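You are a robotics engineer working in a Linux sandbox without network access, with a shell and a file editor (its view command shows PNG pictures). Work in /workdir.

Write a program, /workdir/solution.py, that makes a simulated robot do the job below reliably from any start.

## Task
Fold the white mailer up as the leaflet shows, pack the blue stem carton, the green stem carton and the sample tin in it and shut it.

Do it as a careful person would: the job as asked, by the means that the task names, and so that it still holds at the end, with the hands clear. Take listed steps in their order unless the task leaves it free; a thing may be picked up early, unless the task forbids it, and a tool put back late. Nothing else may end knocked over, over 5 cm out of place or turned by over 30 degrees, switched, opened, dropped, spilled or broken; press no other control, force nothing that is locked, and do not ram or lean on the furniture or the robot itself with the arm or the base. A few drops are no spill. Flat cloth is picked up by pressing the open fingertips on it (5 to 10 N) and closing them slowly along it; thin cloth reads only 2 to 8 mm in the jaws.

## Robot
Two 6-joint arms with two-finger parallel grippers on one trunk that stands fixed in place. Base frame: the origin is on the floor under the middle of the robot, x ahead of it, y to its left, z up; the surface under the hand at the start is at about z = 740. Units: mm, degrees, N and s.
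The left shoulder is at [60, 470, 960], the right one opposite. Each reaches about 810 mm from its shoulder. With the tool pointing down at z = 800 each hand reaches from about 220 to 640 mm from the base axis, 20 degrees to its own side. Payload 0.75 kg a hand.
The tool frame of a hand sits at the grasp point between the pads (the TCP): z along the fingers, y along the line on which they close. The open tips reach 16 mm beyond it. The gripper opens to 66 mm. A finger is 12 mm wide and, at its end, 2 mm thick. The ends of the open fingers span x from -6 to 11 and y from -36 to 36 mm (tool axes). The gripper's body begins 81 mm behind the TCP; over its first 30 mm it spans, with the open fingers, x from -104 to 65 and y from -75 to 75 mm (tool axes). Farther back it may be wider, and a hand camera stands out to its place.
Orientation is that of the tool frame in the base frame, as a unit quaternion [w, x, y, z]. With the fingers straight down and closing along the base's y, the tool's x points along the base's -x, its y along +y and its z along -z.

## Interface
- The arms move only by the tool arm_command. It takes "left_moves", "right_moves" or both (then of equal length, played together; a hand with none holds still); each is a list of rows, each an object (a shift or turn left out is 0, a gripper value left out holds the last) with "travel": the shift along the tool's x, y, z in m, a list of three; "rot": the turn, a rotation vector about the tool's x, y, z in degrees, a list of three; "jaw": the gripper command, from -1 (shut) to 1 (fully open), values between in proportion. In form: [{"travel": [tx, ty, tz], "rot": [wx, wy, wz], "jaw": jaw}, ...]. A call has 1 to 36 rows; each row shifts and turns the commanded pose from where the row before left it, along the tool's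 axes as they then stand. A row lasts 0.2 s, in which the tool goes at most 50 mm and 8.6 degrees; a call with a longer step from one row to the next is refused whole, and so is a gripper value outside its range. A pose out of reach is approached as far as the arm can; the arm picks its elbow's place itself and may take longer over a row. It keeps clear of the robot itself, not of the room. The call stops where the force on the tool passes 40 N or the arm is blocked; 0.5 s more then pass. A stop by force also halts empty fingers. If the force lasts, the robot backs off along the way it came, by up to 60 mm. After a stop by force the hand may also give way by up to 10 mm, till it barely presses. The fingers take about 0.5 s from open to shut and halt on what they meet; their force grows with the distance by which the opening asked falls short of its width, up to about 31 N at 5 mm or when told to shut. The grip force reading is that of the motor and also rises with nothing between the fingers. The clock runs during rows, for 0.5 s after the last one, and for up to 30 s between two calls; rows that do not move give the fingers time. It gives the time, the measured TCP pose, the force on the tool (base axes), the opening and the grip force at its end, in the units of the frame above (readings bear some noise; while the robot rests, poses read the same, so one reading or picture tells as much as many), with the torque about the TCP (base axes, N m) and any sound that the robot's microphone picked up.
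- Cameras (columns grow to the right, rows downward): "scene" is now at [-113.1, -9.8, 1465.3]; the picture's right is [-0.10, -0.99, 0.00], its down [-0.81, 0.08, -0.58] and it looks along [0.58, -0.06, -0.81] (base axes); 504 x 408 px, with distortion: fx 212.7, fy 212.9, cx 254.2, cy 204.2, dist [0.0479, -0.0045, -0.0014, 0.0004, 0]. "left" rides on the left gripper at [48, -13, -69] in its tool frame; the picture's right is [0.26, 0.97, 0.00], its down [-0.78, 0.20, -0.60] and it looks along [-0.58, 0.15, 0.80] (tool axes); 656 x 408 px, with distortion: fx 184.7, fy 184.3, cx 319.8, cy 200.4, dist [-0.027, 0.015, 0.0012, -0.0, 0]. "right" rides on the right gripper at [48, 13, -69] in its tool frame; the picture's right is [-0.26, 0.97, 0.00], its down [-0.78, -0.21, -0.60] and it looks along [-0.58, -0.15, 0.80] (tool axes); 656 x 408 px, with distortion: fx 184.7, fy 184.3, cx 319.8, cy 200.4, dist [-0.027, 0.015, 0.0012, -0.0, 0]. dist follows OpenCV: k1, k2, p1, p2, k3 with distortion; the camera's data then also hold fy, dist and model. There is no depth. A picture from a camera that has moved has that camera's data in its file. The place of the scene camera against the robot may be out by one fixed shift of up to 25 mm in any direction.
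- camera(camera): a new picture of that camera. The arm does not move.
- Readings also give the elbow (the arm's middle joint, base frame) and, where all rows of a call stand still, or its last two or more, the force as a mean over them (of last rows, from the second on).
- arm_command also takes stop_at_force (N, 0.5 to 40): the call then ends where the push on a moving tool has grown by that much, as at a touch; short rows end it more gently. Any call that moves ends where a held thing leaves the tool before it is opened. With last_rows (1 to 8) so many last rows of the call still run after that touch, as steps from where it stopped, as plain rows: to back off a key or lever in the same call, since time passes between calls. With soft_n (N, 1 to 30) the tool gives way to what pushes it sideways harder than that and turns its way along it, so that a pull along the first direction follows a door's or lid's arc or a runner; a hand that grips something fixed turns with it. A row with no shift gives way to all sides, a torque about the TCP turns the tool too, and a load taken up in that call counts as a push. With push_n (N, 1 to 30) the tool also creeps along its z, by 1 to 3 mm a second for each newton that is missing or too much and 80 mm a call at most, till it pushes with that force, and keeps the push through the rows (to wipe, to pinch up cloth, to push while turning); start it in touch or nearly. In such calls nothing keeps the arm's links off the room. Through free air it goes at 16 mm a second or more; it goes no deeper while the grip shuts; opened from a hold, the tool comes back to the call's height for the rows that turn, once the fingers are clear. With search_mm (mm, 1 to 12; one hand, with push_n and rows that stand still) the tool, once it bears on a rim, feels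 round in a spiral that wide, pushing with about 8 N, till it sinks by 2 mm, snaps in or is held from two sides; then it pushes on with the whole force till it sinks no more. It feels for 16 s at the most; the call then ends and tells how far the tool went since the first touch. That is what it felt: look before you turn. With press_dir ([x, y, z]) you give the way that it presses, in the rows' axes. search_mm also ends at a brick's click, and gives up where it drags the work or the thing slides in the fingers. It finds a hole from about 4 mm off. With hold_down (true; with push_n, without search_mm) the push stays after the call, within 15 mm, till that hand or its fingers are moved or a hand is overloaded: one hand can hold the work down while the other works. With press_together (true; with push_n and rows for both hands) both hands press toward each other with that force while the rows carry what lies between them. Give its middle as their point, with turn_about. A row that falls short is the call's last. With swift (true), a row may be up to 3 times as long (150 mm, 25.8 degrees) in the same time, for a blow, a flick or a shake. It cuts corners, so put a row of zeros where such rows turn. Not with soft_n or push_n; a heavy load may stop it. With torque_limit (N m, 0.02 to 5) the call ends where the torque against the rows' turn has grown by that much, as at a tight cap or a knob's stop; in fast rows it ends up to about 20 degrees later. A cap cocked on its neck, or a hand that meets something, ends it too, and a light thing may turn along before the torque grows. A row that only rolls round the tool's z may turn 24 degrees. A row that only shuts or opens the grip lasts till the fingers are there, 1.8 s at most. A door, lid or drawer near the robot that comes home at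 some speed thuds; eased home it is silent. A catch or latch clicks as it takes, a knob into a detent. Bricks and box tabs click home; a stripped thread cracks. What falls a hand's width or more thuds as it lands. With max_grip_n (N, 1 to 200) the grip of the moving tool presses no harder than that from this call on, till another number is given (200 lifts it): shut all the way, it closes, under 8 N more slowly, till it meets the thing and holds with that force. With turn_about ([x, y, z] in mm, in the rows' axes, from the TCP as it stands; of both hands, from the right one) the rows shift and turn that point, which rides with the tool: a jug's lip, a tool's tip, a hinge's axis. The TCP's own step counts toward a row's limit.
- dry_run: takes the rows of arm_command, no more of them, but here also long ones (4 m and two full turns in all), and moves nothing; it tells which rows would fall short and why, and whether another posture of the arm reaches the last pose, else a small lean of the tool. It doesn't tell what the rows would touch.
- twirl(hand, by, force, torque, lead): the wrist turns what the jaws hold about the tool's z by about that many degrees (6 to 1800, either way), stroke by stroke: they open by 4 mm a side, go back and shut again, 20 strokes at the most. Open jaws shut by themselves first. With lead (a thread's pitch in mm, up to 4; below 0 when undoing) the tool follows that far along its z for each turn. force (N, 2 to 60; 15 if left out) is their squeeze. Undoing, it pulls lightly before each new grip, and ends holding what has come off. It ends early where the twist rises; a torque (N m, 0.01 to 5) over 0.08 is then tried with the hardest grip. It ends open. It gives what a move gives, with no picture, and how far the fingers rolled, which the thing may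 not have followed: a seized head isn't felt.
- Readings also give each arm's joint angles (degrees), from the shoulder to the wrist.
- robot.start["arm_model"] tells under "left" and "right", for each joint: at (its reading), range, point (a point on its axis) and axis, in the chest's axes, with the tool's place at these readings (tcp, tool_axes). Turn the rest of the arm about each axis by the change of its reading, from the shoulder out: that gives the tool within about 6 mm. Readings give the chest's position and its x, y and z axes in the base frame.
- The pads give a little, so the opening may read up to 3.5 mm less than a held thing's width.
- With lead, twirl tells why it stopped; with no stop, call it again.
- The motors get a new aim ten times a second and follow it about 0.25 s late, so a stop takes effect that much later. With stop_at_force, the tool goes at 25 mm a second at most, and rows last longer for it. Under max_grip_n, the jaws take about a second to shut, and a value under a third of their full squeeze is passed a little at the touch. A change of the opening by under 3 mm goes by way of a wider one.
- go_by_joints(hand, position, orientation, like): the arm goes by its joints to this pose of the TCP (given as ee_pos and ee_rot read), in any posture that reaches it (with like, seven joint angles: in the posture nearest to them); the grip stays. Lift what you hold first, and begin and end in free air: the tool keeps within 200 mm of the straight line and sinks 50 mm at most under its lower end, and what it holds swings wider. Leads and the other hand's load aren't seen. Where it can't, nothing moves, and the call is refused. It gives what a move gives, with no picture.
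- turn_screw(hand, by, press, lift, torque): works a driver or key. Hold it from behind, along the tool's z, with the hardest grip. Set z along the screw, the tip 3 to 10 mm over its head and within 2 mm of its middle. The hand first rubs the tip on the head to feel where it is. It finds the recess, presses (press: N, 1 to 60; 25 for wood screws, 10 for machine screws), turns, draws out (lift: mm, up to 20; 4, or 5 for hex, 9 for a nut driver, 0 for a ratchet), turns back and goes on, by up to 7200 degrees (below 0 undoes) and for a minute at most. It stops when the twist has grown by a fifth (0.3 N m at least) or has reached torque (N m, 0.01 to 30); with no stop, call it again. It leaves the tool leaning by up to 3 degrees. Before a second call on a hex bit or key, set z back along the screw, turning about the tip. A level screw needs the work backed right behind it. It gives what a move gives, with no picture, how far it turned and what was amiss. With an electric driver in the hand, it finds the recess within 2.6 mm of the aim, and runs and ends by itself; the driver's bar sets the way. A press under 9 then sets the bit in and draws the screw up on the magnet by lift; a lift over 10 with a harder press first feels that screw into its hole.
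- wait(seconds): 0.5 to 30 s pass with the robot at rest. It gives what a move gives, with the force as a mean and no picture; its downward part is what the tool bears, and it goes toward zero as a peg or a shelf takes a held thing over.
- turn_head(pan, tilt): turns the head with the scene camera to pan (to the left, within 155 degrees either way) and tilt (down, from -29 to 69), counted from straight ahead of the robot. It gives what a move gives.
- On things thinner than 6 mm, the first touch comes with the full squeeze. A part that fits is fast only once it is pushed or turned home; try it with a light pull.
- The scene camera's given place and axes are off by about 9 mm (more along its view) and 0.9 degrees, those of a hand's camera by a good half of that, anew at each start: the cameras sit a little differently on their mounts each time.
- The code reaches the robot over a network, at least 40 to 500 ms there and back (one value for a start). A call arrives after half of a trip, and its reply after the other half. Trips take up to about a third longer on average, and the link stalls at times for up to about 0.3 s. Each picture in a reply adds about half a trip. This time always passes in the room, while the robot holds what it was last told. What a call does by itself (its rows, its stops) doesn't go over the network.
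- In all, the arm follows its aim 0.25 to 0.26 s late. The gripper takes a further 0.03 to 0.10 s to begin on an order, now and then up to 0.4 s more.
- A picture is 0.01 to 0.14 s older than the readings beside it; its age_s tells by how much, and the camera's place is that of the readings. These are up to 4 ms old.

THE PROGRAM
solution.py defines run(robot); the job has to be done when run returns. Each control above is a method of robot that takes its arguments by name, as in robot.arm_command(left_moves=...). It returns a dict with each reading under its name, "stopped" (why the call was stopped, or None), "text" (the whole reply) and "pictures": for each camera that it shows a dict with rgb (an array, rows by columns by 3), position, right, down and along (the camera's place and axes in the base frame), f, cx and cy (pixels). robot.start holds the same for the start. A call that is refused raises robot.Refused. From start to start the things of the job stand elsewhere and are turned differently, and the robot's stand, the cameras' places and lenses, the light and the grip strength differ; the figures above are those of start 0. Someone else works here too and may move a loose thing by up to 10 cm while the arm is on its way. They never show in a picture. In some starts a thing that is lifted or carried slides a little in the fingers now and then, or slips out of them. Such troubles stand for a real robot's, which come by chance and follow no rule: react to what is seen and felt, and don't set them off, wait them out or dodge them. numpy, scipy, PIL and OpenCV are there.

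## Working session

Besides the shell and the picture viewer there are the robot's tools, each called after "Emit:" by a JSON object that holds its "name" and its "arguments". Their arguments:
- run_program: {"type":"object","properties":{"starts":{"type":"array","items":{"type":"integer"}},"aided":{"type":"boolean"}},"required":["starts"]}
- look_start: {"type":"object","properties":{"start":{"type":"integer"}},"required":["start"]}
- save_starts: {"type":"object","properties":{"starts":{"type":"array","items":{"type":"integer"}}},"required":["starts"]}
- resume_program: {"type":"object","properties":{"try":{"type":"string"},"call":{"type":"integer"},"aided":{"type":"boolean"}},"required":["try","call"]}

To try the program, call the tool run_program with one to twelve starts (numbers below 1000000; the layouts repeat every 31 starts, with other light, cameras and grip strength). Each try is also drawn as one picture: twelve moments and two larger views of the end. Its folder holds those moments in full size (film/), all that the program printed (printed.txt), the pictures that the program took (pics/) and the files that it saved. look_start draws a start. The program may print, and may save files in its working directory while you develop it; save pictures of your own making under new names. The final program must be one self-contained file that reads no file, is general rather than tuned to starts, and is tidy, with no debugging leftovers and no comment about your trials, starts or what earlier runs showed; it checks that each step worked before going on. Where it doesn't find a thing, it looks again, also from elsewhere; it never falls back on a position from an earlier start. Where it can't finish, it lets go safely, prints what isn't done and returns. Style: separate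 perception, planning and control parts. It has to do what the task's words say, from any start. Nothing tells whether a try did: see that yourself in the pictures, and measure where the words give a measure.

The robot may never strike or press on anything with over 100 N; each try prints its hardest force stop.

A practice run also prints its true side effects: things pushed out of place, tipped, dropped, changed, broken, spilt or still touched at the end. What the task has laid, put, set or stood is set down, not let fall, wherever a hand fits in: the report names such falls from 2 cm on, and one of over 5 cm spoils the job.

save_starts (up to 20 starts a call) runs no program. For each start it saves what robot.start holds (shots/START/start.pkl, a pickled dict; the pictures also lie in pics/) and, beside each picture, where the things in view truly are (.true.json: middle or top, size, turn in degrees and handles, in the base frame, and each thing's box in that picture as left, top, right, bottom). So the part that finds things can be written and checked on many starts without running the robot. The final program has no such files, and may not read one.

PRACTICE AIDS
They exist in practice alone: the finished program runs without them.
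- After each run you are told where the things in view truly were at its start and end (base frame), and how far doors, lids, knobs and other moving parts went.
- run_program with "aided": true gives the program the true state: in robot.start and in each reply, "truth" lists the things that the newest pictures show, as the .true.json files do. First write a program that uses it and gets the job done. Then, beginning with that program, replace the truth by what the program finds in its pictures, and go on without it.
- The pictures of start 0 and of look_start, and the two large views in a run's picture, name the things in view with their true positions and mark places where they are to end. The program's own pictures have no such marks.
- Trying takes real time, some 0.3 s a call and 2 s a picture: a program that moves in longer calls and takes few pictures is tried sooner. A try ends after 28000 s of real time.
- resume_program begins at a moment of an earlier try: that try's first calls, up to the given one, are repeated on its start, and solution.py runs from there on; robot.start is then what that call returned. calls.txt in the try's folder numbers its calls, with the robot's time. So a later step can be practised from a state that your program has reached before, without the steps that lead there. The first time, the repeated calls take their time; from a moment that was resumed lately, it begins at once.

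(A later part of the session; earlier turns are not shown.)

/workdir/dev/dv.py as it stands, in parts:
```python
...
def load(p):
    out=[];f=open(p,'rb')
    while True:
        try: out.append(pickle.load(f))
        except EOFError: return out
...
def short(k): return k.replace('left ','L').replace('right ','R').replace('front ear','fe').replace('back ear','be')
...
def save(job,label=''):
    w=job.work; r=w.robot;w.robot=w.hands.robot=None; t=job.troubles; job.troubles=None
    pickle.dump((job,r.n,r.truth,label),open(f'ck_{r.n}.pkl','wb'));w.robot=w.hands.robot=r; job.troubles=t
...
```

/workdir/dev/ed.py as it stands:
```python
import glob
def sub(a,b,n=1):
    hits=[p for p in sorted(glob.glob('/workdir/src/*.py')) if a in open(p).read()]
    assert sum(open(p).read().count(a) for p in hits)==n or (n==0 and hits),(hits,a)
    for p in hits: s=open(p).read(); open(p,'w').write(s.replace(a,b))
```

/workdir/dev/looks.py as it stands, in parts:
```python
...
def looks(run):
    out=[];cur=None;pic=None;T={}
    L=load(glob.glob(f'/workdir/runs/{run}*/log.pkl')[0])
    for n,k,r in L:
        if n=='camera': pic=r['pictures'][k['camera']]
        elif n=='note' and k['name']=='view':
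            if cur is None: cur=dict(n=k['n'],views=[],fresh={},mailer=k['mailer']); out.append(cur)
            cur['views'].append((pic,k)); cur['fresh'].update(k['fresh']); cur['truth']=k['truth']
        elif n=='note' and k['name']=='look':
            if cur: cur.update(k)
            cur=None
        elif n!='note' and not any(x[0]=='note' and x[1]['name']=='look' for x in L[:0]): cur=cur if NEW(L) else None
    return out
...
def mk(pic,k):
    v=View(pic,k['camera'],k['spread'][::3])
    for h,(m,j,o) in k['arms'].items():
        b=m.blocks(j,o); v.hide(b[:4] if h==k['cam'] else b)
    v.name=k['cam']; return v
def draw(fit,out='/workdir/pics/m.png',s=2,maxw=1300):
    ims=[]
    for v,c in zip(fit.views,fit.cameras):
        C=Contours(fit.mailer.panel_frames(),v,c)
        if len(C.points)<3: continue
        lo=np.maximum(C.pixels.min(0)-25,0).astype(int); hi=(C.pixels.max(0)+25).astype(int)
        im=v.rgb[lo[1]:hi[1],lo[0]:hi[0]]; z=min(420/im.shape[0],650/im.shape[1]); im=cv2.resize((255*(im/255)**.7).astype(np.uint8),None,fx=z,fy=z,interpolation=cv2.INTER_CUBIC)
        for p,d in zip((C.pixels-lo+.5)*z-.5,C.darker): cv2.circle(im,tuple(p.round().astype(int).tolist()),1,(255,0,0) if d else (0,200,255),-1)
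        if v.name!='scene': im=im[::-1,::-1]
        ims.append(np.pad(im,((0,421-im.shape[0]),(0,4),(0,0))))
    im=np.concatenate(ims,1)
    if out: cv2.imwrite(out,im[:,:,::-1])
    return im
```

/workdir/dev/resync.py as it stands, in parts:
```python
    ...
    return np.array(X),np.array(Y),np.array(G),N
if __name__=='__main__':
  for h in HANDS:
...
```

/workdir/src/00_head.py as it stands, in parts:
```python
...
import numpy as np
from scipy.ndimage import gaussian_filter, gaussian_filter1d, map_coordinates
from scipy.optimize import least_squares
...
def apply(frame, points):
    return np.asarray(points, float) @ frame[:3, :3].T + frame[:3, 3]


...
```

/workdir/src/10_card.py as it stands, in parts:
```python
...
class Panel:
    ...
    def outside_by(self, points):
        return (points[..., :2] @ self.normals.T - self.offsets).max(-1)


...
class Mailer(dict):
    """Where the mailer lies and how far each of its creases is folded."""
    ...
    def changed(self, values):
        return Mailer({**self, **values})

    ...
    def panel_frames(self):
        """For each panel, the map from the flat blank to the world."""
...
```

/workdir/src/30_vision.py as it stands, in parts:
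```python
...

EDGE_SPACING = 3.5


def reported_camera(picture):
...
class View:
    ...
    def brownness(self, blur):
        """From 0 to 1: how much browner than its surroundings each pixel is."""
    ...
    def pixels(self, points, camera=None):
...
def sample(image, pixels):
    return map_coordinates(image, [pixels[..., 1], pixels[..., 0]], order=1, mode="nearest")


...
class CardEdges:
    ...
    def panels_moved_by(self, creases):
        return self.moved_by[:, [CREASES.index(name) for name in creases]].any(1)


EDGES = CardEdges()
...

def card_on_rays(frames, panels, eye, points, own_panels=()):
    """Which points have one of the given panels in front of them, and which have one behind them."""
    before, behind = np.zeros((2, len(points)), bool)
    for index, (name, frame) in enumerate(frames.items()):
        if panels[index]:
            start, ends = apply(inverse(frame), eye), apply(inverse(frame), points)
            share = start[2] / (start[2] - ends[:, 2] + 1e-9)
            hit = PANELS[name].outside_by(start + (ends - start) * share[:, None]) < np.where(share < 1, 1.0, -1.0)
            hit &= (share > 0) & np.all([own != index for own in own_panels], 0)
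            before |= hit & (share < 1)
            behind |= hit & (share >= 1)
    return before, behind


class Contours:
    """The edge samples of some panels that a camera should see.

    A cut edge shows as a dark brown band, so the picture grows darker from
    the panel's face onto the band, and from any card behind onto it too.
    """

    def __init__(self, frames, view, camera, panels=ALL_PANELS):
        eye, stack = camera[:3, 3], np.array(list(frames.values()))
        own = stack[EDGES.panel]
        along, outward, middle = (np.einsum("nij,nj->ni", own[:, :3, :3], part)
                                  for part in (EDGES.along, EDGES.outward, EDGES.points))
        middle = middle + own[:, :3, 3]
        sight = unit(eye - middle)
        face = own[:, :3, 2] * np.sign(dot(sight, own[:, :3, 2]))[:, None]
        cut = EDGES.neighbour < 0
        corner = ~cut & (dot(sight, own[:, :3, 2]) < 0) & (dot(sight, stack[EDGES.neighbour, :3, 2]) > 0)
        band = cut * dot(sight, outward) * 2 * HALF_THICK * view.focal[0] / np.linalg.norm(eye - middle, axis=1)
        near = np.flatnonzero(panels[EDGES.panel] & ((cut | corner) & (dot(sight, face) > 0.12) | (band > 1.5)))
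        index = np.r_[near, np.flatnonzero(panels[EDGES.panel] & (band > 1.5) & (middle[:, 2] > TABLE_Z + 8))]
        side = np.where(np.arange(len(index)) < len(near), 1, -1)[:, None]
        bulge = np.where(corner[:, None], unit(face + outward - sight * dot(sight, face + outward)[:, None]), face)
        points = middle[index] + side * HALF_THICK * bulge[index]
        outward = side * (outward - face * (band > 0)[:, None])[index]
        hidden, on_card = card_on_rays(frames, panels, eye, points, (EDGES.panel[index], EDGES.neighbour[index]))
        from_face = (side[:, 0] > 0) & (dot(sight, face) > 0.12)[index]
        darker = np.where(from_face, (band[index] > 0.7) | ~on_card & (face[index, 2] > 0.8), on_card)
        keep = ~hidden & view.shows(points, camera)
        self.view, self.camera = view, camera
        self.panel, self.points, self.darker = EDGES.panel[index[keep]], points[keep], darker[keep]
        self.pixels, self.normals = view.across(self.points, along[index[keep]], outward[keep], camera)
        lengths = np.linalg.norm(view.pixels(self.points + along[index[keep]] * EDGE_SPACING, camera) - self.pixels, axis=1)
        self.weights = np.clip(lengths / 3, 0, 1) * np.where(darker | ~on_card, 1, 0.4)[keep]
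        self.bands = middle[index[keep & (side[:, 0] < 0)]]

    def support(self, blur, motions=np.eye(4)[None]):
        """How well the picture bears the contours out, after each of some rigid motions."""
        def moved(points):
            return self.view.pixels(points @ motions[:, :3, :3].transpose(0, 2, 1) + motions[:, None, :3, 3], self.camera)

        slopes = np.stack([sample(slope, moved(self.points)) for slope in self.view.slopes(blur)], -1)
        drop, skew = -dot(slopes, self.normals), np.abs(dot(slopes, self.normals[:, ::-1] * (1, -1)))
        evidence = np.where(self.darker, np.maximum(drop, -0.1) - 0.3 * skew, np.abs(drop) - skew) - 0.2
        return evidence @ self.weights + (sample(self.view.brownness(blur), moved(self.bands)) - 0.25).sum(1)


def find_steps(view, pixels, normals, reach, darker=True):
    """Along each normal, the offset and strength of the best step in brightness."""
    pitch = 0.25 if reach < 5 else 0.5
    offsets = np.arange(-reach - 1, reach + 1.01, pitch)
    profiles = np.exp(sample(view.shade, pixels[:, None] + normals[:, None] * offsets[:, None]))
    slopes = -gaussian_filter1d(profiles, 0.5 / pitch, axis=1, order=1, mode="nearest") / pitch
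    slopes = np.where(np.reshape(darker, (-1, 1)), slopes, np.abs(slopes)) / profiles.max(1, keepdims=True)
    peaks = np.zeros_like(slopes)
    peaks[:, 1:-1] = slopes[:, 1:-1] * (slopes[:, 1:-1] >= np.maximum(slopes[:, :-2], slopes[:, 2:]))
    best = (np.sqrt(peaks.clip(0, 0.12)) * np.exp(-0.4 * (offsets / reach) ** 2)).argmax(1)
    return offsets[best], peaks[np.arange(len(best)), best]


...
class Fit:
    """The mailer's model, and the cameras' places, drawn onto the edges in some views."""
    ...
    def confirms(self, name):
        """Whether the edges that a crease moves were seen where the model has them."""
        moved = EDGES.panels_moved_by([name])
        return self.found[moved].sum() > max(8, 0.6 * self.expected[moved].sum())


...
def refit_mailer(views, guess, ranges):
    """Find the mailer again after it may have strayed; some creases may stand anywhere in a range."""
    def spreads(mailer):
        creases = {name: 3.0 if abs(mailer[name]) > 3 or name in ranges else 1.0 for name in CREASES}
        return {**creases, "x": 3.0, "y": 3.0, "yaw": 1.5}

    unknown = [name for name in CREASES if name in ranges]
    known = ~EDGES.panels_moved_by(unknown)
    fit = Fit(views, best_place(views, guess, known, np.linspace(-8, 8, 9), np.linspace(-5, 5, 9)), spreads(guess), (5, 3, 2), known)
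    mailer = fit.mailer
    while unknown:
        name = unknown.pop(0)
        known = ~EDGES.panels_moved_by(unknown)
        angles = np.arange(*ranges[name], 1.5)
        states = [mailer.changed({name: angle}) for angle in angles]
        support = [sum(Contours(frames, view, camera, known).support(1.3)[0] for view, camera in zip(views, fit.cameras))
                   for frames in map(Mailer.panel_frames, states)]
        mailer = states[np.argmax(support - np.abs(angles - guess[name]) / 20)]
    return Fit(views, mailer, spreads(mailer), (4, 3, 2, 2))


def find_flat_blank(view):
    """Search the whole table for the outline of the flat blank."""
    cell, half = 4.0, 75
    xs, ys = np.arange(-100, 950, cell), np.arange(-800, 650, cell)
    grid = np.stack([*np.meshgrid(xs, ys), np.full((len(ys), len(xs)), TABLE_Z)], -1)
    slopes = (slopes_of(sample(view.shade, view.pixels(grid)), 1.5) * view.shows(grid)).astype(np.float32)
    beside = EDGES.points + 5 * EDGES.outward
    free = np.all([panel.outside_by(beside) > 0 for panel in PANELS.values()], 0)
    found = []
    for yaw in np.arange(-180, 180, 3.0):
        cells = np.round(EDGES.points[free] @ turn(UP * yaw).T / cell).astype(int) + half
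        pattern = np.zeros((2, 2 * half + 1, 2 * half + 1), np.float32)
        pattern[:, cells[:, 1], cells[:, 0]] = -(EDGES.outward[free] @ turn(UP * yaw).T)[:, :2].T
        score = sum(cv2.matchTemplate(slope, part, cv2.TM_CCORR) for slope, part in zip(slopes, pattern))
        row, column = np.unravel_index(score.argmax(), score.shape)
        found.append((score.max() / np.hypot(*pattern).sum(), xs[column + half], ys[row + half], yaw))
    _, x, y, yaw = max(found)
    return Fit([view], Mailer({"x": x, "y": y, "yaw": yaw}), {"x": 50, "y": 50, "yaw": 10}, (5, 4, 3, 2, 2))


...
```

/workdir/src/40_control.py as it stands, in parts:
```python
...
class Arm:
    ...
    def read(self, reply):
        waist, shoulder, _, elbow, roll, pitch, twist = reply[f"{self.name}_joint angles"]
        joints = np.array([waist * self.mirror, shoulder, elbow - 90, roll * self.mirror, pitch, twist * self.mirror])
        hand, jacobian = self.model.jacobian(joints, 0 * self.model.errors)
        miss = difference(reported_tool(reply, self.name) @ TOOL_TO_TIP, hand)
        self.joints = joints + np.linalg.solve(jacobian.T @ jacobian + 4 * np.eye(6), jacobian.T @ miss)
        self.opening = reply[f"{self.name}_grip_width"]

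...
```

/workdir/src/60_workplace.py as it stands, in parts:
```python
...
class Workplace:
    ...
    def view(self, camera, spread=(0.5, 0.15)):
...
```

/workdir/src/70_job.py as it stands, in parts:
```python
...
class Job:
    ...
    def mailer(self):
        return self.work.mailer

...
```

```bash
cd /workdir/dev && cat > lk.py <<'E'
"""lk.py RUN n...: redo a logged look and draw it"""
from looks import *
ims=[]
for l in looks(sys.argv[1]):
    if 'after' in l and str(l['n']) in sys.argv[2:]:
        views=[mk(*v) for v in l['views']]; ex=l['kw'].get('expect') or {}
        g=Mailer(l['before']).changed({n:v[1] for n,v in ex.items()}); t=time.time()
        f=refit_mailer(views,g,{n:(v[0],v[2]) for n,v in ex.items()})
        print(l['n'],round(f.agreement,2),round(time.time()-t,1),[v.name for v in views])
        for i,n in enumerate(PANELS):
            if n in ex or n!='floor' and abs(f.mailer[n]-l['truth'].get(n,0))>3: print('  ',n,round(f.mailer[n],1),'true',l['truth'].get(n),'found',f.found[i].round(1),'of',f.expected[i].round(1))
        ims.append(draw(f,None))
W=max(i.shape[1] for i in ims); cv2.imwrite('/workdir/pics/m.png',np.concatenate([np.pad(i,((0,0),(0,W-i.shape[1]),(0,0))) for i in ims])[:,:,::-1])
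E
python3 lk.py 057_start31 239 307
```

```text
239 0.83 1.6 ['left', 'right', 'scene']
   front 106.5 true 96.0 found 45.2 of 55.5
   back 91.0 true 90.8 found 2.4 of 5.4
   left front ear -36.6 true -40.4 found 19.4 of 56.5
   right front ear -0.6 true -40.4 found 15.3 of 35.1
307 0.71 6.9 ['left', 'right', 'scene']
   front 103.8 true 80.7 found 87.5 of 107.5
   back 66.4 true 81.6 found 2.0 of 5.3
   lid 1.0 true 0.5 found 0.6 of 4.6
   tuck 44.5 true 0.8 found 15.4 of 18.8
   left front ear -0.3 true -40.1 found 20.5 of 35.6
   left back ear -45.9 true -40.0 found 26.9 of 47.1
   left wing 28.8 true 0.0 found 9.4 of 43.5
   left outer -0.5 true 0.4 found 45.9 of 47.3
   left inner 1.2 true -0.1 found 79.1 of 80.0
   right front ear 96.5 true 91.7 found 13.9 of 39.8
   right back ear 83.9 true 83.6 found 28.6 of 66.8
   right wing 29.8 true 1.3 found 7.0 of 38.0
   right outer -0.3 true -0.0 found 44.0 of 44.0
   right inner 2.3 true 0.8 found 74.8 of 76.6
```

View /workdir/pics/m.png

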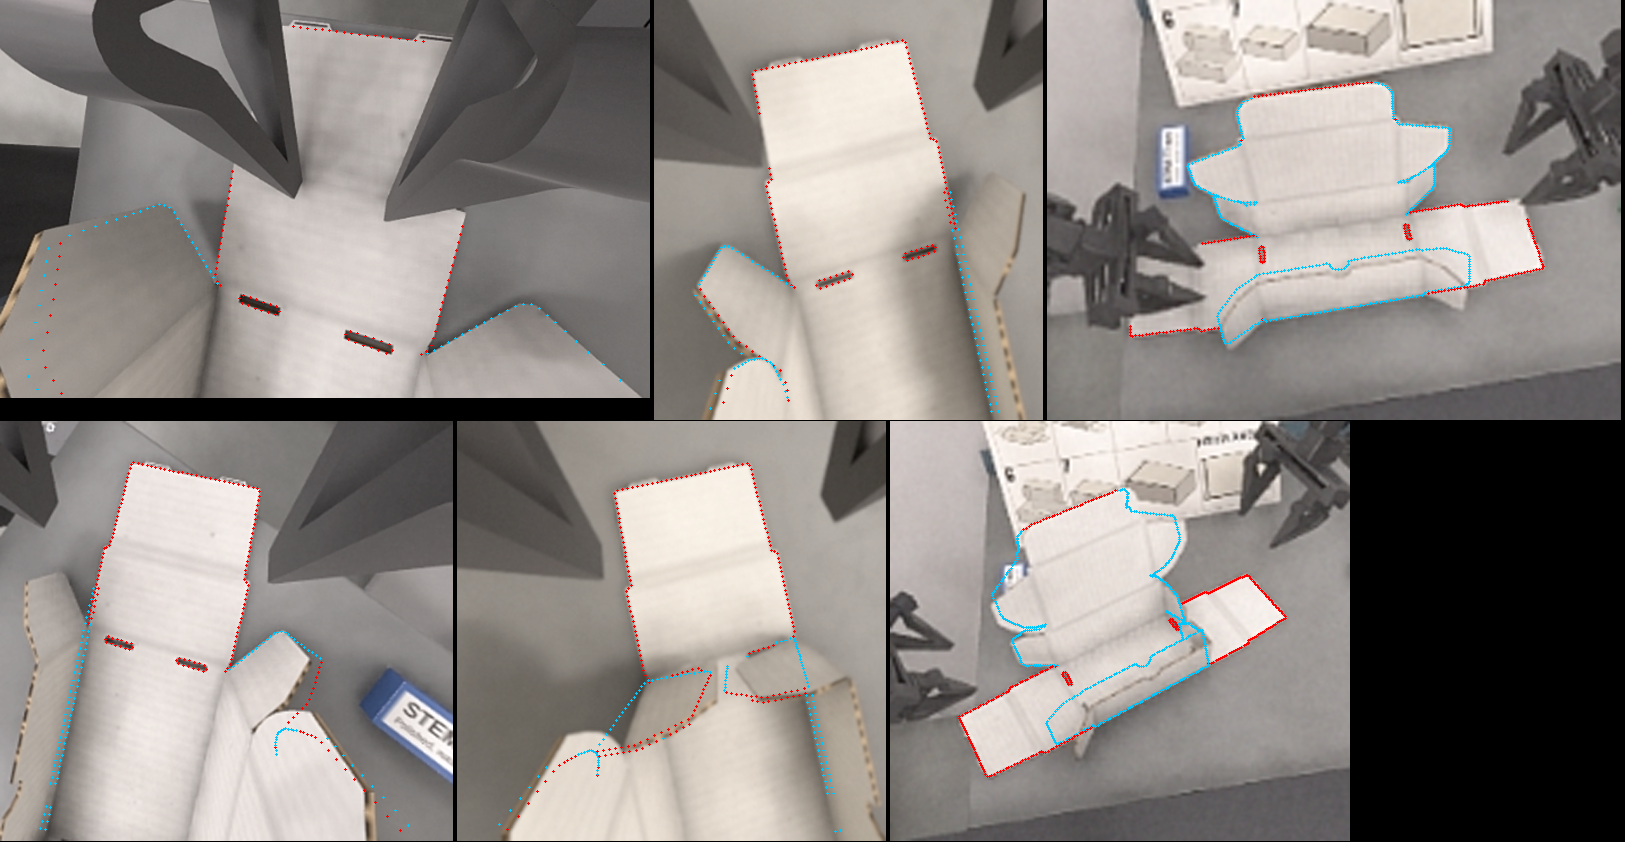

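```bash
cd /workdir/dev && ls ../runs | tr '\n' ' '; cat > mkset.py <<'E'
"""collect distinct looks with truth into dev/set/*.pkl"""
from looks import *
os.makedirs('set',exist_ok=True)
for d in sorted(glob.glob('/workdir/runs/*')):
    run=os.path.basename(d)
    if int(run[:3])<int(sys.argv[1]) or os.path.exists(f'set/{run}.pkl') or not os.path.exists(d+'/log.pkl'): continue
    try: L=[l for l in looks(run) if l['mailer'] and 'x' in l['truth'] and 'lid' in l['truth']]
    except Exception as e: print(run,repr(e)[:60]); continue
    for l in L:
        last={k['cam']:(p,k) for p,k in l['views'] if k['n']>=l['views'][-1][1]['n']-2}; l['views']=list(last.values()); l['run']=run
    pickle.dump(L,open(f'set/{run}.pkl','wb'))
    print(run,len(L),sum(max(abs(l['truth'].get(c,0)) for c in CREASES)>20 for l in L),end=' | ')
E
python3 mkset.py 20
```

```text
003_start0 004_start0 005_start0 005_start21 006_start0 007_start0 008_start14 009_start14 010_start14 011_start14 012_start14 013_start14 014_start14 015_start14 016_start14 017_start14 018_start14 019_start14 020_start14 021_start14 022_start14 023_start14 024_start14 025_start14 026_start14 027_start14 028_start14 029_start14 030_start14 031_start14 032_start14 033_start14 034_start14 035_start14 036_start14 037_start14 038_start14 039_start14 040_start14 041_start14 042_start14 043_start14 044_start14 045_start14 046_start14 047_start14 048_start14 049_start14 050_start14 051_start14 052_start14 053_start14 054_start14 055_start14 056_start14 057_start31 057_start33 057_start35 057_start47 020_start14 1 0 | 021_start14 1 0 | 022_start14 2 0 | 023_start14 9 0 | 024_start14 6 0 | 025_start14 4 0 | 026_start14 8 0 | 027_start14 1 0 | 028_start14 2 0 | 029_start14 5 0 | 030_start14 8 6 | 031_start14 10 8 | 032_start14 8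 0 | 033_start14 2 0 | 034_start14 10 7 | 035_start14 10 6 | 036_start14 0 0 | 037_start14 6 6 | 038_start14 3 3 | 039_start14 11 11 | 040_start14 1 1 | 041_start14 2 2 | 042_start14 4 4 | 043_start14 4 4 | 044_start14 5 5 | 045_start14 8 8 | 046_start14 7 7 | 047_start14 4 4 | 048_start14 2 2 | 049_start14 1 1 | 050_start14 6 6 | 051_start14 10 10 | 052_start14 7 7 | 053_start14 3 3 | 054_start14 3 3 | 055_start14 4 4 | 056_start14 2 2 | 057_start31 27 21 | 057_start33 15 0 | 057_start35 27 22 | 057_start47 5 0 | 
```

```bash
cd /workdir/dev && cat > vset.py <<'E'
from looks import *
def cases():
    out=[]
    for f in sorted(glob.glob('/workdir/dev/set/*.pkl')):
        g=f.replace('/set/','/set2/'); os.makedirs('/workdir/dev/set2',exist_ok=True)
        if not os.path.exists(g):
            C=[];last=None
            for l in pickle.load(open(f,'rb')):
                t={c:l['truth'].get(c,0) for c in CREASES}
                if max(map(abs,t.values()))<5: continue
                views=[mk(*v) for v in l['views']]
                m=Mailer(l.get('after') or l['mailer']).changed(t)
                if np.hypot(m['x']-l['truth']['x'],m['y']-l['truth']['y'])>8 or abs(m['yaw']-l['truth']['yaw'])>3: m=m.changed({k:l['truth'][k] for k in('x','y','yaw')})
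                fit=refit_mailer(views,m,{})
                err=max(abs(fit.mailer[c]-t[c]) for c in CREASES)
                if fit.agreement<.55 or err>7: print('skip',l['run'],l['n'],round(fit.agreement,2),round(err)); continue
                for v,c in zip(views,fit.cameras): v.camera=c; v.filtered={}
                C.append(dict(id=(l['run'],l['n']),views=views,mailer=dict(fit.mailer),truth=t))
            pickle.dump(C,open(g,'wb'))
        out+=pickle.load(open(g,'rb'))
    return out
if __name__=='__main__':
    C=cases(); print(len(C))
    from collections import Counter
    print(Counter(tuple(v.name for v in c['views']) for c in C))
E
time python3 vset.py
```

```text
skip 044_start14 230 0.49 2
skip 044_start14 251 0.47 1
skip 051_start14 488 0.38 1
169
Counter({('right',): 55, ('right', 'scene'): 47, ('left', 'scene'): 15, ('scene',): 12, ('left',): 12, ('right', 'left'): 10, ('left', 'right', 'scene'): 9, ('right', 'left', 'scene'): 5, ('left', 'right'): 2, ('scene', 'left', 'right'): 1, ('right', 'scene', 'left'): 1})
real	0m31.200s
user	0m30.118s
sys	0m2.300s
```

```bash
cd /workdir/dev && cat > v1.py <<'E'
from vset import *
import inspect
src=open('/workdir/src/30_vision.py').read(); src=src[src.index('class Contours'):src.index('def find_steps')]
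src=src.replace('self.view, self.camera = view, camera','self.view, self.camera = view, camera; self.on=on_card[keep]; self.band=band[index[keep]]; self.side=side[keep,0]; self.bw=band[index[keep&(side[:,0]<0)]]; self.len=np.linalg.norm(view.pixels(points[keep] + along[index[keep]] * EDGE_SPACING, camera) - view.pixels(points[keep],camera), axis=1)')
ns=dict(sol.__dict__); exec(src,ns); Con=ns['Contours']
rng=np.random.default_rng(0); R=[];B=[]
for c in cases():
    M=Mailer(c['mailer'])
    for v in c['views']:
        for name in CREASES:
            fr=M.panel_frames()
            if apply(fr[name],np.c_[PANELS[name].outline,0*PANELS[name].outline[:,0]])[:,2].max()<750: continue
            for lab,d in ((1,0),(0,rng.choice([-1,1])*rng.uniform(7,20)),(0,rng.choice([-1,1])*rng.uniform(20,50))):
                s=Con(M.changed({name:M[name]+d}).panel_frames(),v,v.camera); k=s.panel==list(PANELS).index(name)
                if not k.any(): continue
                key=('raw',)
                if key not in v.filtered: v.filtered[key]=np.array([gaussian_filter(v.shade,1.3,order=o) for o in((0,1),(1,0))])*1.3
                sl=np.stack([sample(x,s.pixels) for x in v.filtered[key]],-1); drop=-dot(sl,s.normals); skew=abs(dot(sl,s.normals[:,::-1]*(1,-1)))
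                br=np.full(len(drop),np.nan); br[s.side<0]=sample(v.brownness(1.3),v.pixels(s.bands))
                R.append(np.c_[np.full(len(drop),lab),np.full(len(drop),v.name=='scene'),s.darker,s.on,s.side,s.band,s.len,drop,skew,br][k])
        v.filtered={}
np.save('feat.npy',np.concatenate(R))
E
time python3 v1.py; cat > v2.py <<'E'
import numpy as np
np.set_printoptions(suppress=True,linewidth=200,precision=1)
F=np.load('feat.npy'); lab,scene,dark,on,side,band,ln,drop,skew,br=F.T
bins=[-1,-.06,-.03,-.015,-.007,0,.007,.015,.03,.06,.1,1]
print(bins)
def lr(x,k,bins):
    a=np.histogram(x[k&(lab==1)],bins)[0]+1.; b=np.histogram(x[k&(lab==0)],bins)[0]+1.
    return f'n={int(a.sum())}',np.log(a/a.sum()/(b/b.sum())),(100*a/a.sum()).round().astype(int)
for sc in(0,1):
  for d,o,s in((1,0,1),(1,1,1),(1,1,-1),(0,0,1),(0,1,1),(0,0,-1)):
    k=(scene==sc)&(dark==d)&(on==o)&(side==s)
    if k.sum()>200: print('scene' if sc else 'hand','dark' if d else 'any','oncard' if o else 'off',s,*lr(drop,k,bins))
print('brown',*lr(br,(side<0),[0,.02,.1,.2,.4,.6,.8,1.1]))
for sc in(0,1): print('ang',*lr(np.degrees(np.arctan2(skew,abs(drop))),(scene==sc)&(abs(drop)>.007),[0,5,10,15,20,30,45,60,90]))
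E
python3 v2.py
```

```text
[-1, -0.06, -0.03, -0.015, -0.007, 0, 0.007, 0.015, 0.03, 0.06, 0.1, 1]
hand dark off 1 n=7511 [ 0.1  0.1 -0.7 -1.6 -2.2 -1.8 -0.6  0.3  0.8  1.   1.4] [ 3  4  3  2  3  3  3  6 11 13 48]
hand dark oncard 1 n=2550 [ 0.3 -1.3 -2.  -2.1 -1.9 -1.7 -0.6 -0.1  0.7  1.7  2.9] [ 5  3  2  2  3  3  4  6 10 15 49]
hand dark oncard -1 n=1860 [ 1.   0.1 -0.5 -0.6 -1.7 -2.  -1.9 -1.  -0.3  1.7  3.8] [12  4  3  4  2  3  2  6 10 14 40]
hand any off 1 n=11483 [-0.5 -0.6 -1.2 -1.5 -1.8 -1.7 -0.9 -0.2  0.3  0.7  1. ] [ 4  4  2  2  2  2  3  5 11 20 46]
hand any oncard 1 n=5378 [ 0.5 -0.2 -0.4 -0.9 -1.3 -1.1 -0.6 -0.1  0.6  1.   1.2] [13 11  8  4  4  4  4  7 12 10 24]
hand any off -1 n=3203 [ 1.2  1.2  0.8 -0.2 -1.5 -1.9 -1.5 -0.1  0.9  1.7  2.5] [20 11  7  3  4  4  4  7 13 12 14]
scene dark off 1 n=3003 [-1.4 -2.3 -2.2 -2.5 -3.6 -2.4 -2.  -1.5 -0.7  0.1  1.1] [ 1  1  1  0  0  1  1  1  3  9 82]
scene dark oncard 1 n=2042 [ 0.4 -0.8 -0.6 -0.7 -0.4 -0.5 -0.4  0.2  0.7  1.4  1.8] [25 13  8  4  5  4  3  6  8  8 15]
scene any off 1 n=14668 [-0.5 -0.6 -1.3 -1.2 -1.1 -0.9 -0.8 -0.4 -0.2  0.2  0.5] [ 2  2  2  1  2  2  2  5 10 19 53]
scene any oncard 1 n=6640 [ 1.  -0.2 -0.7 -0.7 -0.8 -0.5 -0.7 -0.5 -0.1  0.4  0.7] [20 12  7  4  3  4  3  6  9 11 21]
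brown n=5048 [-2.7 -0.6 -0.1  0.9  2.1  3.   4.3] [ 6  1  1  5 11 16 59]
ang n=30053 [ 0.5  0.1 -0.  -0.1 -0.3 -0.5 -0.6 -0.7] [42 16 10  7  9  8  5  4]
ang n=25158 [ 0.4  0.2  0.  -0.1 -0.3 -0.4 -0.5 -0.7] [37 18 10  7  9  9  6  5]
real	0m28.240s
user	0m27.268s
sys	0m1.160s
```

```bash
cd /workdir/dev && cat > v3.py <<'E'
"""regression of the crease search"""
from vset import *
from multiprocessing import Pool
def tasks(c):
    t=c['truth']; cams=[v.name for v in c['views']]; out=[]
    if 'scene' not in cams and len(cams)<2 and 0: return out
    for s in HANDS:
        if s not in cams: continue
        flat=t[f'{s} outer']<10
        if flat and min(t['front'],t['back'])<60:
            for w in('front','back'):
                if 20<t[w]<70 and s=='right': out.append({w:(-1,75),f'right {w} ear':(-1,35)})
        if flat and min(t['front'],t['back'])>30:
            for w in('front','back'): out.append({'front':(30,110),'back':(30,110),f'{s} {w} ear':(-55,115)})
        if 10<t[f'{s} outer']<70 and t[f'{s} inner']<20: out.append({f'{s} outer':(-1,65)})
        if t[f'{s} inner']>20 and t['lid']<20: out.append({f'{s} outer':(30,95),f'{s} inner':(0,105)})
        if min(t['left inner'],t['right inner'])>90:
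            out.append({'lid':(-70,93),'tuck':(-5,105)})
            if t['lid']<20: out.append({'lid':(-25,25),f'{s} wing':(-5,115)})
    return [r for r in out if all(a-1<=t[n]<=b for n,(a,b) in r.items())]
def one(i):
    c=C[i]; rng=np.random.default_rng(i); res=[]
    for r in tasks(c):
        g=Mailer(c['mailer']).changed({n:np.clip(c['truth'][n]+rng.uniform(-1,1)*(b-a)*.22,a,b) for n,(a,b) in r.items()})
        g=g.changed({k:g[k]+rng.normal()*s for k,s in(('x',2),('y',2),('yaw',1))}); t0=time.time()
        f=refit_mailer(c['views'],g,r)
        res+=[(i,c['id'],''.join(v.name[0] for v in c['views']),n,round(c['truth'][n]),round(g[n]),round(f.mailer[n]),bool(f.confirms(n)),(time.time()-t0)/len(r),getattr(f,'margins',{}).get(n,0)) for n in r]
    for v in c['views']: v.filtered={}
    return res
C=cases()
if __name__=='__main__':
    step=int(sys.argv[1]) if len(sys.argv)>1 else 1
    idx=[i for i in range(len(C)) if len(C[i]['views'])>1 and 'scene' in [v.name for v in C[i]['views']]][::step]
    with Pool(2) as p: R=sum(p.map(one,idx,1),[])
    from collections import Counter
    K=Counter((r[3].replace('left ','').replace('right ',''),abs(r[6]-r[4])<=5,r[7]) for r in R)
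    for n in sorted({k[0] for k in K}): print(f'{n:10s} right {K[n,True,True]}+{K[n,True,False]}?  wrong {K[n,False,False]}? +{K[n,False,True]}!')
    print('sec/crease',np.mean([r[8] for r in R]).round(2))
    if len(sys.argv)>2:
        for r in R:
            if abs(r[6]-r[4])>5: print(r[0],r[1][0][:3]+r[1][0][-3:],r[1][1],r[2],short(r[3]),'true',r[4],'guess',r[5],'got',r[6],'!' if r[7] else '?',round(r[9],1))
E
export OMP_NUM_THREADS=1 OPENBLAS_NUM_THREADS=1; time python3 v3.py 1
```

```text
back       right 101+5?  wrong 0? +0!
back ear   right 45+1?  wrong 5? +4!
front      right 105+4?  wrong 1? +1!
front ear  right 44+6?  wrong 12? +2!
inner      right 0+4?  wrong 6? +10!
lid        right 31+0?  wrong 4? +4!
outer      right 17+2?  wrong 2? +1!
tuck       right 12+2?  wrong 6? +3!
wing       right 12+0?  wrong 3? +1!
sec/crease 0.55
real	2m8.543s
user	4m5.272s
sys	0m0.970s
```

```bash
cd /workdir/dev && cp ../src/30_vision.py ../old/30_vision_057.py && python3 - <<'E'
from ed import sub
sub('''        evidence = np.where(self.darker, np.maximum(drop, -0.1) - 0.3 * skew, np.abs(drop) - skew) - 0.2
        return evidence @ self.weights + (sample(self.view.brownness(blur), moved(self.bands)) - 0.25).sum(1)
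''','''        evidence = np.maximum(drop, -np.where(self.darker, 0.4, 0.7) * drop) - 0.4 * skew - P_OFF
        brown = np.sqrt(sample(self.view.brownness(blur), moved(self.bands))) - P_BO
        return evidence @ self.weights + P_BW * brown.sum(1)
''')
sub('EDGE_SPACING = 3.5\n','EDGE_SPACING = 3.5\nimport os; P_OFF,P_BO,P_BW,P_PR,P_K=eval(os.environ.get("PP","0.3,0.4,1.5,20,3"))\n')
s=open('../src/30_vision.py').read()
a=s.index('    mailer = fit.mailer\n    while unknown:'); b=s.index('def find_flat_blank')
s=s[:a]+'''    candidates = [fit.mailer]
    while unknown:
        name = unknown.pop(0)
        known, peaks = ~EDGES.panels_moved_by(unknown), []
        for mailer in candidates:
            states = [mailer.changed({name: angle}) for angle in np.arange(*ranges[name], 1.5)]
            merits = np.array([merit(state, known) for state in states])
            peaks += [(merits[index], states[index]) for index in np.flatnonzero(merits == maximum_filter1d(merits, 7))]
        peaks.sort(key=lambda peak: -peak[0])
        has_children = any(PANELS[other].parent == name for other in unknown)
        candidates = [state for value, state in peaks[:P_K if has_children else 1] if value > peaks[0][0] - 25]
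    return Fit(views, candidates[0], spreads(candidates[0]), (3, 2, 2))


'''+s[b:]
s=s.replace('''    unknown = [name for name in CREASES if name in ranges]
''','''    def merit(mailer, panels):
        frames = mailer.panel_frames()
        return (sum(Contours(frames, view, camera, panels).support(1.3)[0] for view, camera in zip(views, fit.cameras))
                - sum(abs(mailer[name] - guess[name]) for name in ranges) / P_PR)

    unknown = [name for name in CREASES if name in ranges]
''')
open('../src/30_vision.py','w').write(s)
sub('gaussian_filter1d, map_coordinates','gaussian_filter1d, map_coordinates, maximum_filter1d')
E
export OMP_NUM_THREADS=1 OPENBLAS_NUM_THREADS=1; time python3 v3.py 1 v
```

```text
back       right 101+5?  wrong 0? +0!
back ear   right 45+1?  wrong 5? +4!
front      right 105+4?  wrong 1? +1!
front ear  right 45+10?  wrong 8? +1!
inner      right 2+3?  wrong 5? +10!
lid        right 30+1?  wrong 3? +5!
outer      right 18+2?  wrong 1? +1!
tuck       right 11+4?  wrong 5? +3!
wing       right 12+0?  wrong 3? +1!
sec/crease 0.66
37 037t14 203 rs Rbe true 16 guess 24 got 24 ! 0
37 037t14 203 rs Rfe true 17 guess -2 got -2 ? 0
37 037t14 203 rs Rbe true 16 guess -16 got -16 ! 0
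42 038t14 240 rs Rbe true -18 guess -45 got -4 ! 0
53 039t14 333 rls Lfe true -1 guess -13 got -13 ? 0
56 041t14 198 rs Rfe true 14 guess 6 got -1 ? 0
56 041t14 198 rs Rfe true 14 guess 3 got -1 ? 0
60 042t14 386 rls Lfe true -1 guess -34 got -34 ? 0
60 042t14 386 rls Rinner true 70 guess 83 got 42 ? 0
64 043t14 394 rls Lfe true -1 guess -33 got -34 ? 0
64 043t14 394 rls Rinner true 71 guess 50 got 38 ? 0
66 044t14 202 rs front true 46 guess 33 got 101 ? 0
80 046t14 257 rs Router true 59 guess 65 got 24 ! 0
84 047t14 291 rls Lbe true -36 guess -53 got -54 ? 0
86 047t14 313 rls Lfe true -15 guess -7 got -25 ? 0
86 047t14 313 rls Lbe true -36 guess -43 got -45 ? 0
86 047t14 313 rls Router true 52 guess 47 got 89 ? 0
86 047t14 313 rls Rinner true 37 guess 32 got 12 ? 0
98 051t14 425 ls Linner true 98 guess 105 got 105 ! 0
100 051t14 447 rs Rinner true 98 guess 102 got 104 ! 0
102 051t14 473 rs Rinner true 98 guess 102 got 104 ! 0
103 051t14 500 rs Rwing true 1 guess 14 got 8 ! 0
107 052t14 450 rs Rinner true 98 guess 97 got 105 ! 0
109 052t14 481 rs Rinner true 98 guess 105 got 90 ? 0
109 052t14 481 rs Rwing true 88 guess 72 got 73 ? 0
110 052t14 491 rs lid true 2 guess 28 got 10 ? 0
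110 052t14 491 rs tuck true 77 guess 56 got 58 ? 0
110 052t14 491 rs Rwing true 88 guess 75 got 74 ? 0
111 052t14 496 rs Rinner true 98 guess 82 got 92 ? 0
111 052t14 496 rs Rwing true 88 guess 99 got 98 ? 0
112 053t14 454 rs Rinner true 98 guess 105 got 104 ! 0
113 053t14 463 rs Rinner true 98 guess 82 got 104 ! 0
114 053t14 480 rs Rinner true 98 guess 81 got 104 ! 0
114 053t14 480 rs lid true 2 guess 12 got 28 ? 0
114 053t14 480 rs tuck true 77 guess 74 got 25 ! 0
115 054t14 454 rs Rinner true 98 guess 103 got 104 ! 0
116 054t14 465 rs Rinner true 98 guess 105 got 105 ! 0
117 054t14 482 rs Rinner true 98 guess 82 got 104 ! 0
117 054t14 482 rs lid true 2 guess -13 got 22 ? 0
117 054t14 482 rs tuck true 77 guess 86 got 15 ? 0
118 055t14 483 rs lid true 47 guess 78 got 73 ! 0
118 055t14 483 rs tuck true 76 guess 98 got 66 ? 0
120 055t14 508 rs lid true 72 guess 93 got 89 ! 0
120 055t14 508 rs tuck true 97 guess 76 got 82 ! 0
121 055t14 513 rs lid true 72 guess 81 got 92 ! 0
121 055t14 513 rs tuck true 97 guess 88 got 81 ! 0
122 056t14 505 rs lid true 92 guess 93 got 79 ! 0
122 056t14 505 rs tuck true 88 guess 72 got 104 ? 0
123 056t14 510 rs lid true 92 guess 93 got 77 ! 0
123 056t14 510 rs tuck true 88 guess 67 got 103 ? 0
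135 057t31 245 ls Lbe true -40 guess -12 got -11 ? 0
137 057t31 272 slr front true 93 guess 103 got 99 ! 0
137 057t31 272 slr Rfe true 5 guess -19 got -4 ! 0
137 057t31 272 slr Rbe true 84 guess 105 got 103 ? 0
139 057t31 281 ls Lbe true -40 guess -12 got -9 ! 0
159 057t35 224 ls Lbe true -38 guess -55 got -55 ? 0
161 057t35 247 rsl Lfe true -38 guess -55 got -46 ? 0
real	2m36.374s
user	4m56.065s
sys	0m1.869s
```

```bash
cd /workdir/dev && cat > vs.py <<'E'
"""vs.py i...: draw the true state of regression cases"""
from vset import *
C=cases(); ims=[]
for a in sys.argv[1:]:
    i,*ch=a.split(':'); c=C[int(i)]
    m=Mailer(c['mailer']).changed(c['truth']).changed({k.replace('_',' '):float(v) for k,v in (x.split('=') for x in ch)})
    ims.append(draw(Fit(c['views'],m,{},(2,)),None))
W=max(i.shape[1] for i in ims); cv2.imwrite('/workdir/pics/m.png',np.concatenate([np.pad(i,((0,0),(0,W-i.shape[1]),(0,0))) for i in ims])[:,:,::-1])
E
python3 vs.py 123 118 114
```

```text
(no output)
```

View /workdir/pics/m.png

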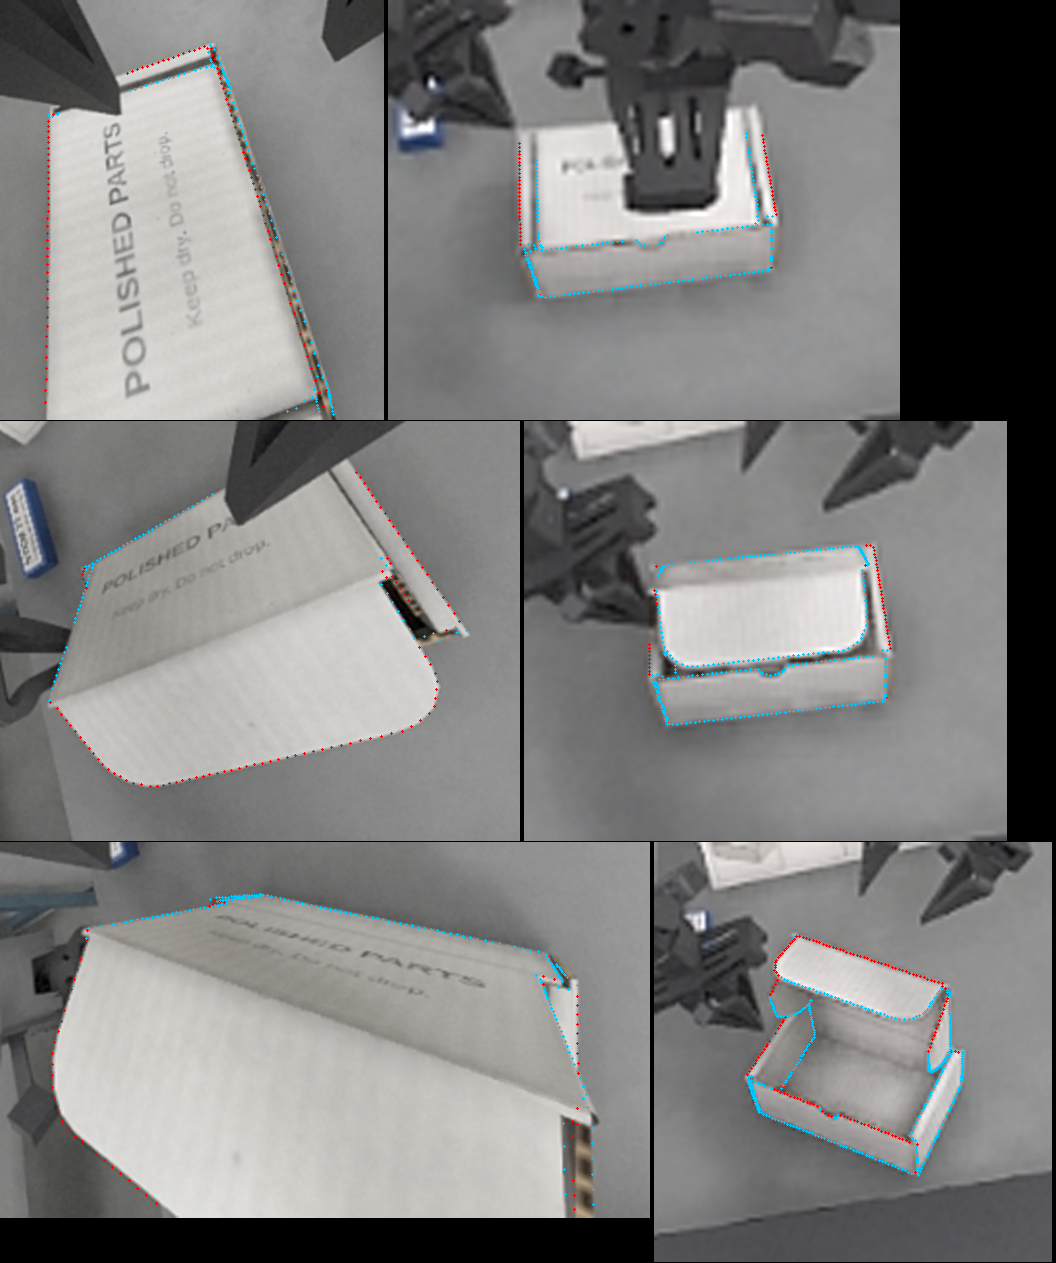

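```bash
cd /workdir/dev && grep -n "card_on_rays" ../src/*.py; python3 - <<'E'
from ed import sub
s=open('../src/30_vision.py').read()
a=s.index('def card_on_rays'); b=s.index('class Contours')
s=s[:a]+'''def card_on_rays(frames, eye, points, own_panels):
    """Which points have another panel in front of them, and which have one behind them."""
    before, behind = np.zeros((2, len(points)), bool)
    for index, (name, frame) in enumerate(frames.items()):
        start, ends = (eye - frame[:3, 3]) @ frame[:3, :3], (points - frame[:3, 3]) @ frame[:3, :3]
        share = start[2] / (start[2] - ends[:, 2] + 1e-9)
        hit = PANELS[name].outside_by(start + (ends - start) * share[:, None]) < np.where(share < 1, 1.0, -1.0)
        hit &= (share > 0) & (own_panels != index).all(0)
        before |= hit & (share < 1)
        behind |= hit & (share >= 1)
    return before, behind


'''+s[b:]
s=s.replace('card_on_rays(frames, panels, eye, points, (EDGES.panel[index], EDGES.neighbour[index]))','card_on_rays(frames, eye, points, np.array([EDGES.panel[index], EDGES.neighbour[index]]))')
open('../src/30_vision.py','w').write(s)
E
sed -i 's/inner.:(0,105)/inner'"'"':(0,99)/' v3.py; export OMP_NUM_THREADS=1 OPENBLAS_NUM_THREADS=1; time python3 v3.py 1 v
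```

```text
../src/30_vision.py:137:def card_on_rays(frames, panels, eye, points, own_panels=()):
../src/30_vision.py:175:        hidden, on_card = card_on_rays(frames, panels, eye, points, (EDGES.panel[index], EDGES.neighbour[index]))
back       right 101+5?  wrong 0? +0!
back ear   right 45+1?  wrong 5? +4!
front      right 105+4?  wrong 0? +2!
front ear  right 45+10?  wrong 8? +1!
inner      right 3+12?  wrong 5? +0!
lid        right 35+0?  wrong 1? +3!
outer      right 19+0?  wrong 2? +1!
tuck       right 17+2?  wrong 1? +3!
wing       right 11+0?  wrong 3? +2!
sec/crease 0.63
37 037t14 203 rs Rbe true 16 guess 24 got 24 ! 0
37 037t14 203 rs Rfe true 17 guess -2 got -2 ? 0
37 037t14 203 rs Rbe true 16 guess -16 got -16 ! 0
42 038t14 240 rs Rbe true -18 guess -45 got -4 ! 0
53 039t14 333 rls Lfe true -1 guess -13 got -13 ? 0
56 041t14 198 rs Rfe true 14 guess 6 got -1 ? 0
56 041t14 198 rs Rfe true 14 guess 3 got -1 ? 0
60 042t14 386 rls Lfe true -1 guess -34 got -34 ? 0
60 042t14 386 rls Router true 89 guess 91 got 38 ? 0
64 043t14 394 rls Lfe true -1 guess -33 got -34 ? 0
64 043t14 394 rls Router true 88 guess 94 got 60 ? 0
66 044t14 202 rs front true 46 guess 33 got 98 ! 0
80 046t14 257 rs Router true 59 guess 65 got 24 ! 0
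84 047t14 291 rls Lbe true -36 guess -53 got -54 ? 0
86 047t14 313 rls Lfe true -15 guess -7 got -24 ? 0
86 047t14 313 rls Lbe true -36 guess -43 got -45 ? 0
103 051t14 500 rs Rwing true 1 guess 14 got 8 ! 0
109 052t14 481 rs Rinner true 98 guess 99 got 90 ? 0
109 052t14 481 rs Rwing true 88 guess 72 got 73 ? 0
110 052t14 491 rs lid true 2 guess 28 got 10 ? 0
110 052t14 491 rs tuck true 77 guess 56 got 58 ? 0
110 052t14 491 rs Rwing true 88 guess 75 got 74 ? 0
111 052t14 496 rs Rinner true 98 guess 83 got 92 ? 0
111 052t14 496 rs lid true 2 guess -27 got -9 ! 0
111 052t14 496 rs tuck true 77 guess 91 got 105 ! 0
111 052t14 496 rs Rwing true 88 guess 99 got 98 ? 0
113 053t14 463 rs Rinner true 98 guess 83 got 82 ? 0
114 053t14 480 rs Rinner true 98 guess 82 got 86 ? 0
114 053t14 480 rs Rwing true 87 guess 61 got 81 ! 0
117 054t14 482 rs Rinner true 98 guess 83 got 83 ? 0
120 055t14 508 rs lid true 72 guess 93 got 90 ! 0
120 055t14 508 rs tuck true 97 guess 76 got 82 ! 0
121 055t14 513 rs lid true 72 guess 81 got 82 ! 0
121 055t14 513 rs tuck true 97 guess 88 got 85 ! 0
135 057t31 245 ls Lbe true -40 guess -12 got -10 ? 0
137 057t31 272 slr front true 93 guess 103 got 99 ! 0
137 057t31 272 slr Rfe true 5 guess -19 got -4 ! 0
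137 057t31 272 slr Rbe true 84 guess 105 got 103 ? 0
139 057t31 281 ls Lbe true -40 guess -12 got -9 ! 0
159 057t35 224 ls Lbe true -38 guess -55 got -55 ? 0
161 057t35 247 rsl Lfe true -38 guess -55 got -46 ? 0
real	2m27.580s
user	4m43.009s
sys	0m1.221s
```

```bash
cd /workdir/dev && python3 vs.py 37 66 80 110
```

```text
(no output)
```

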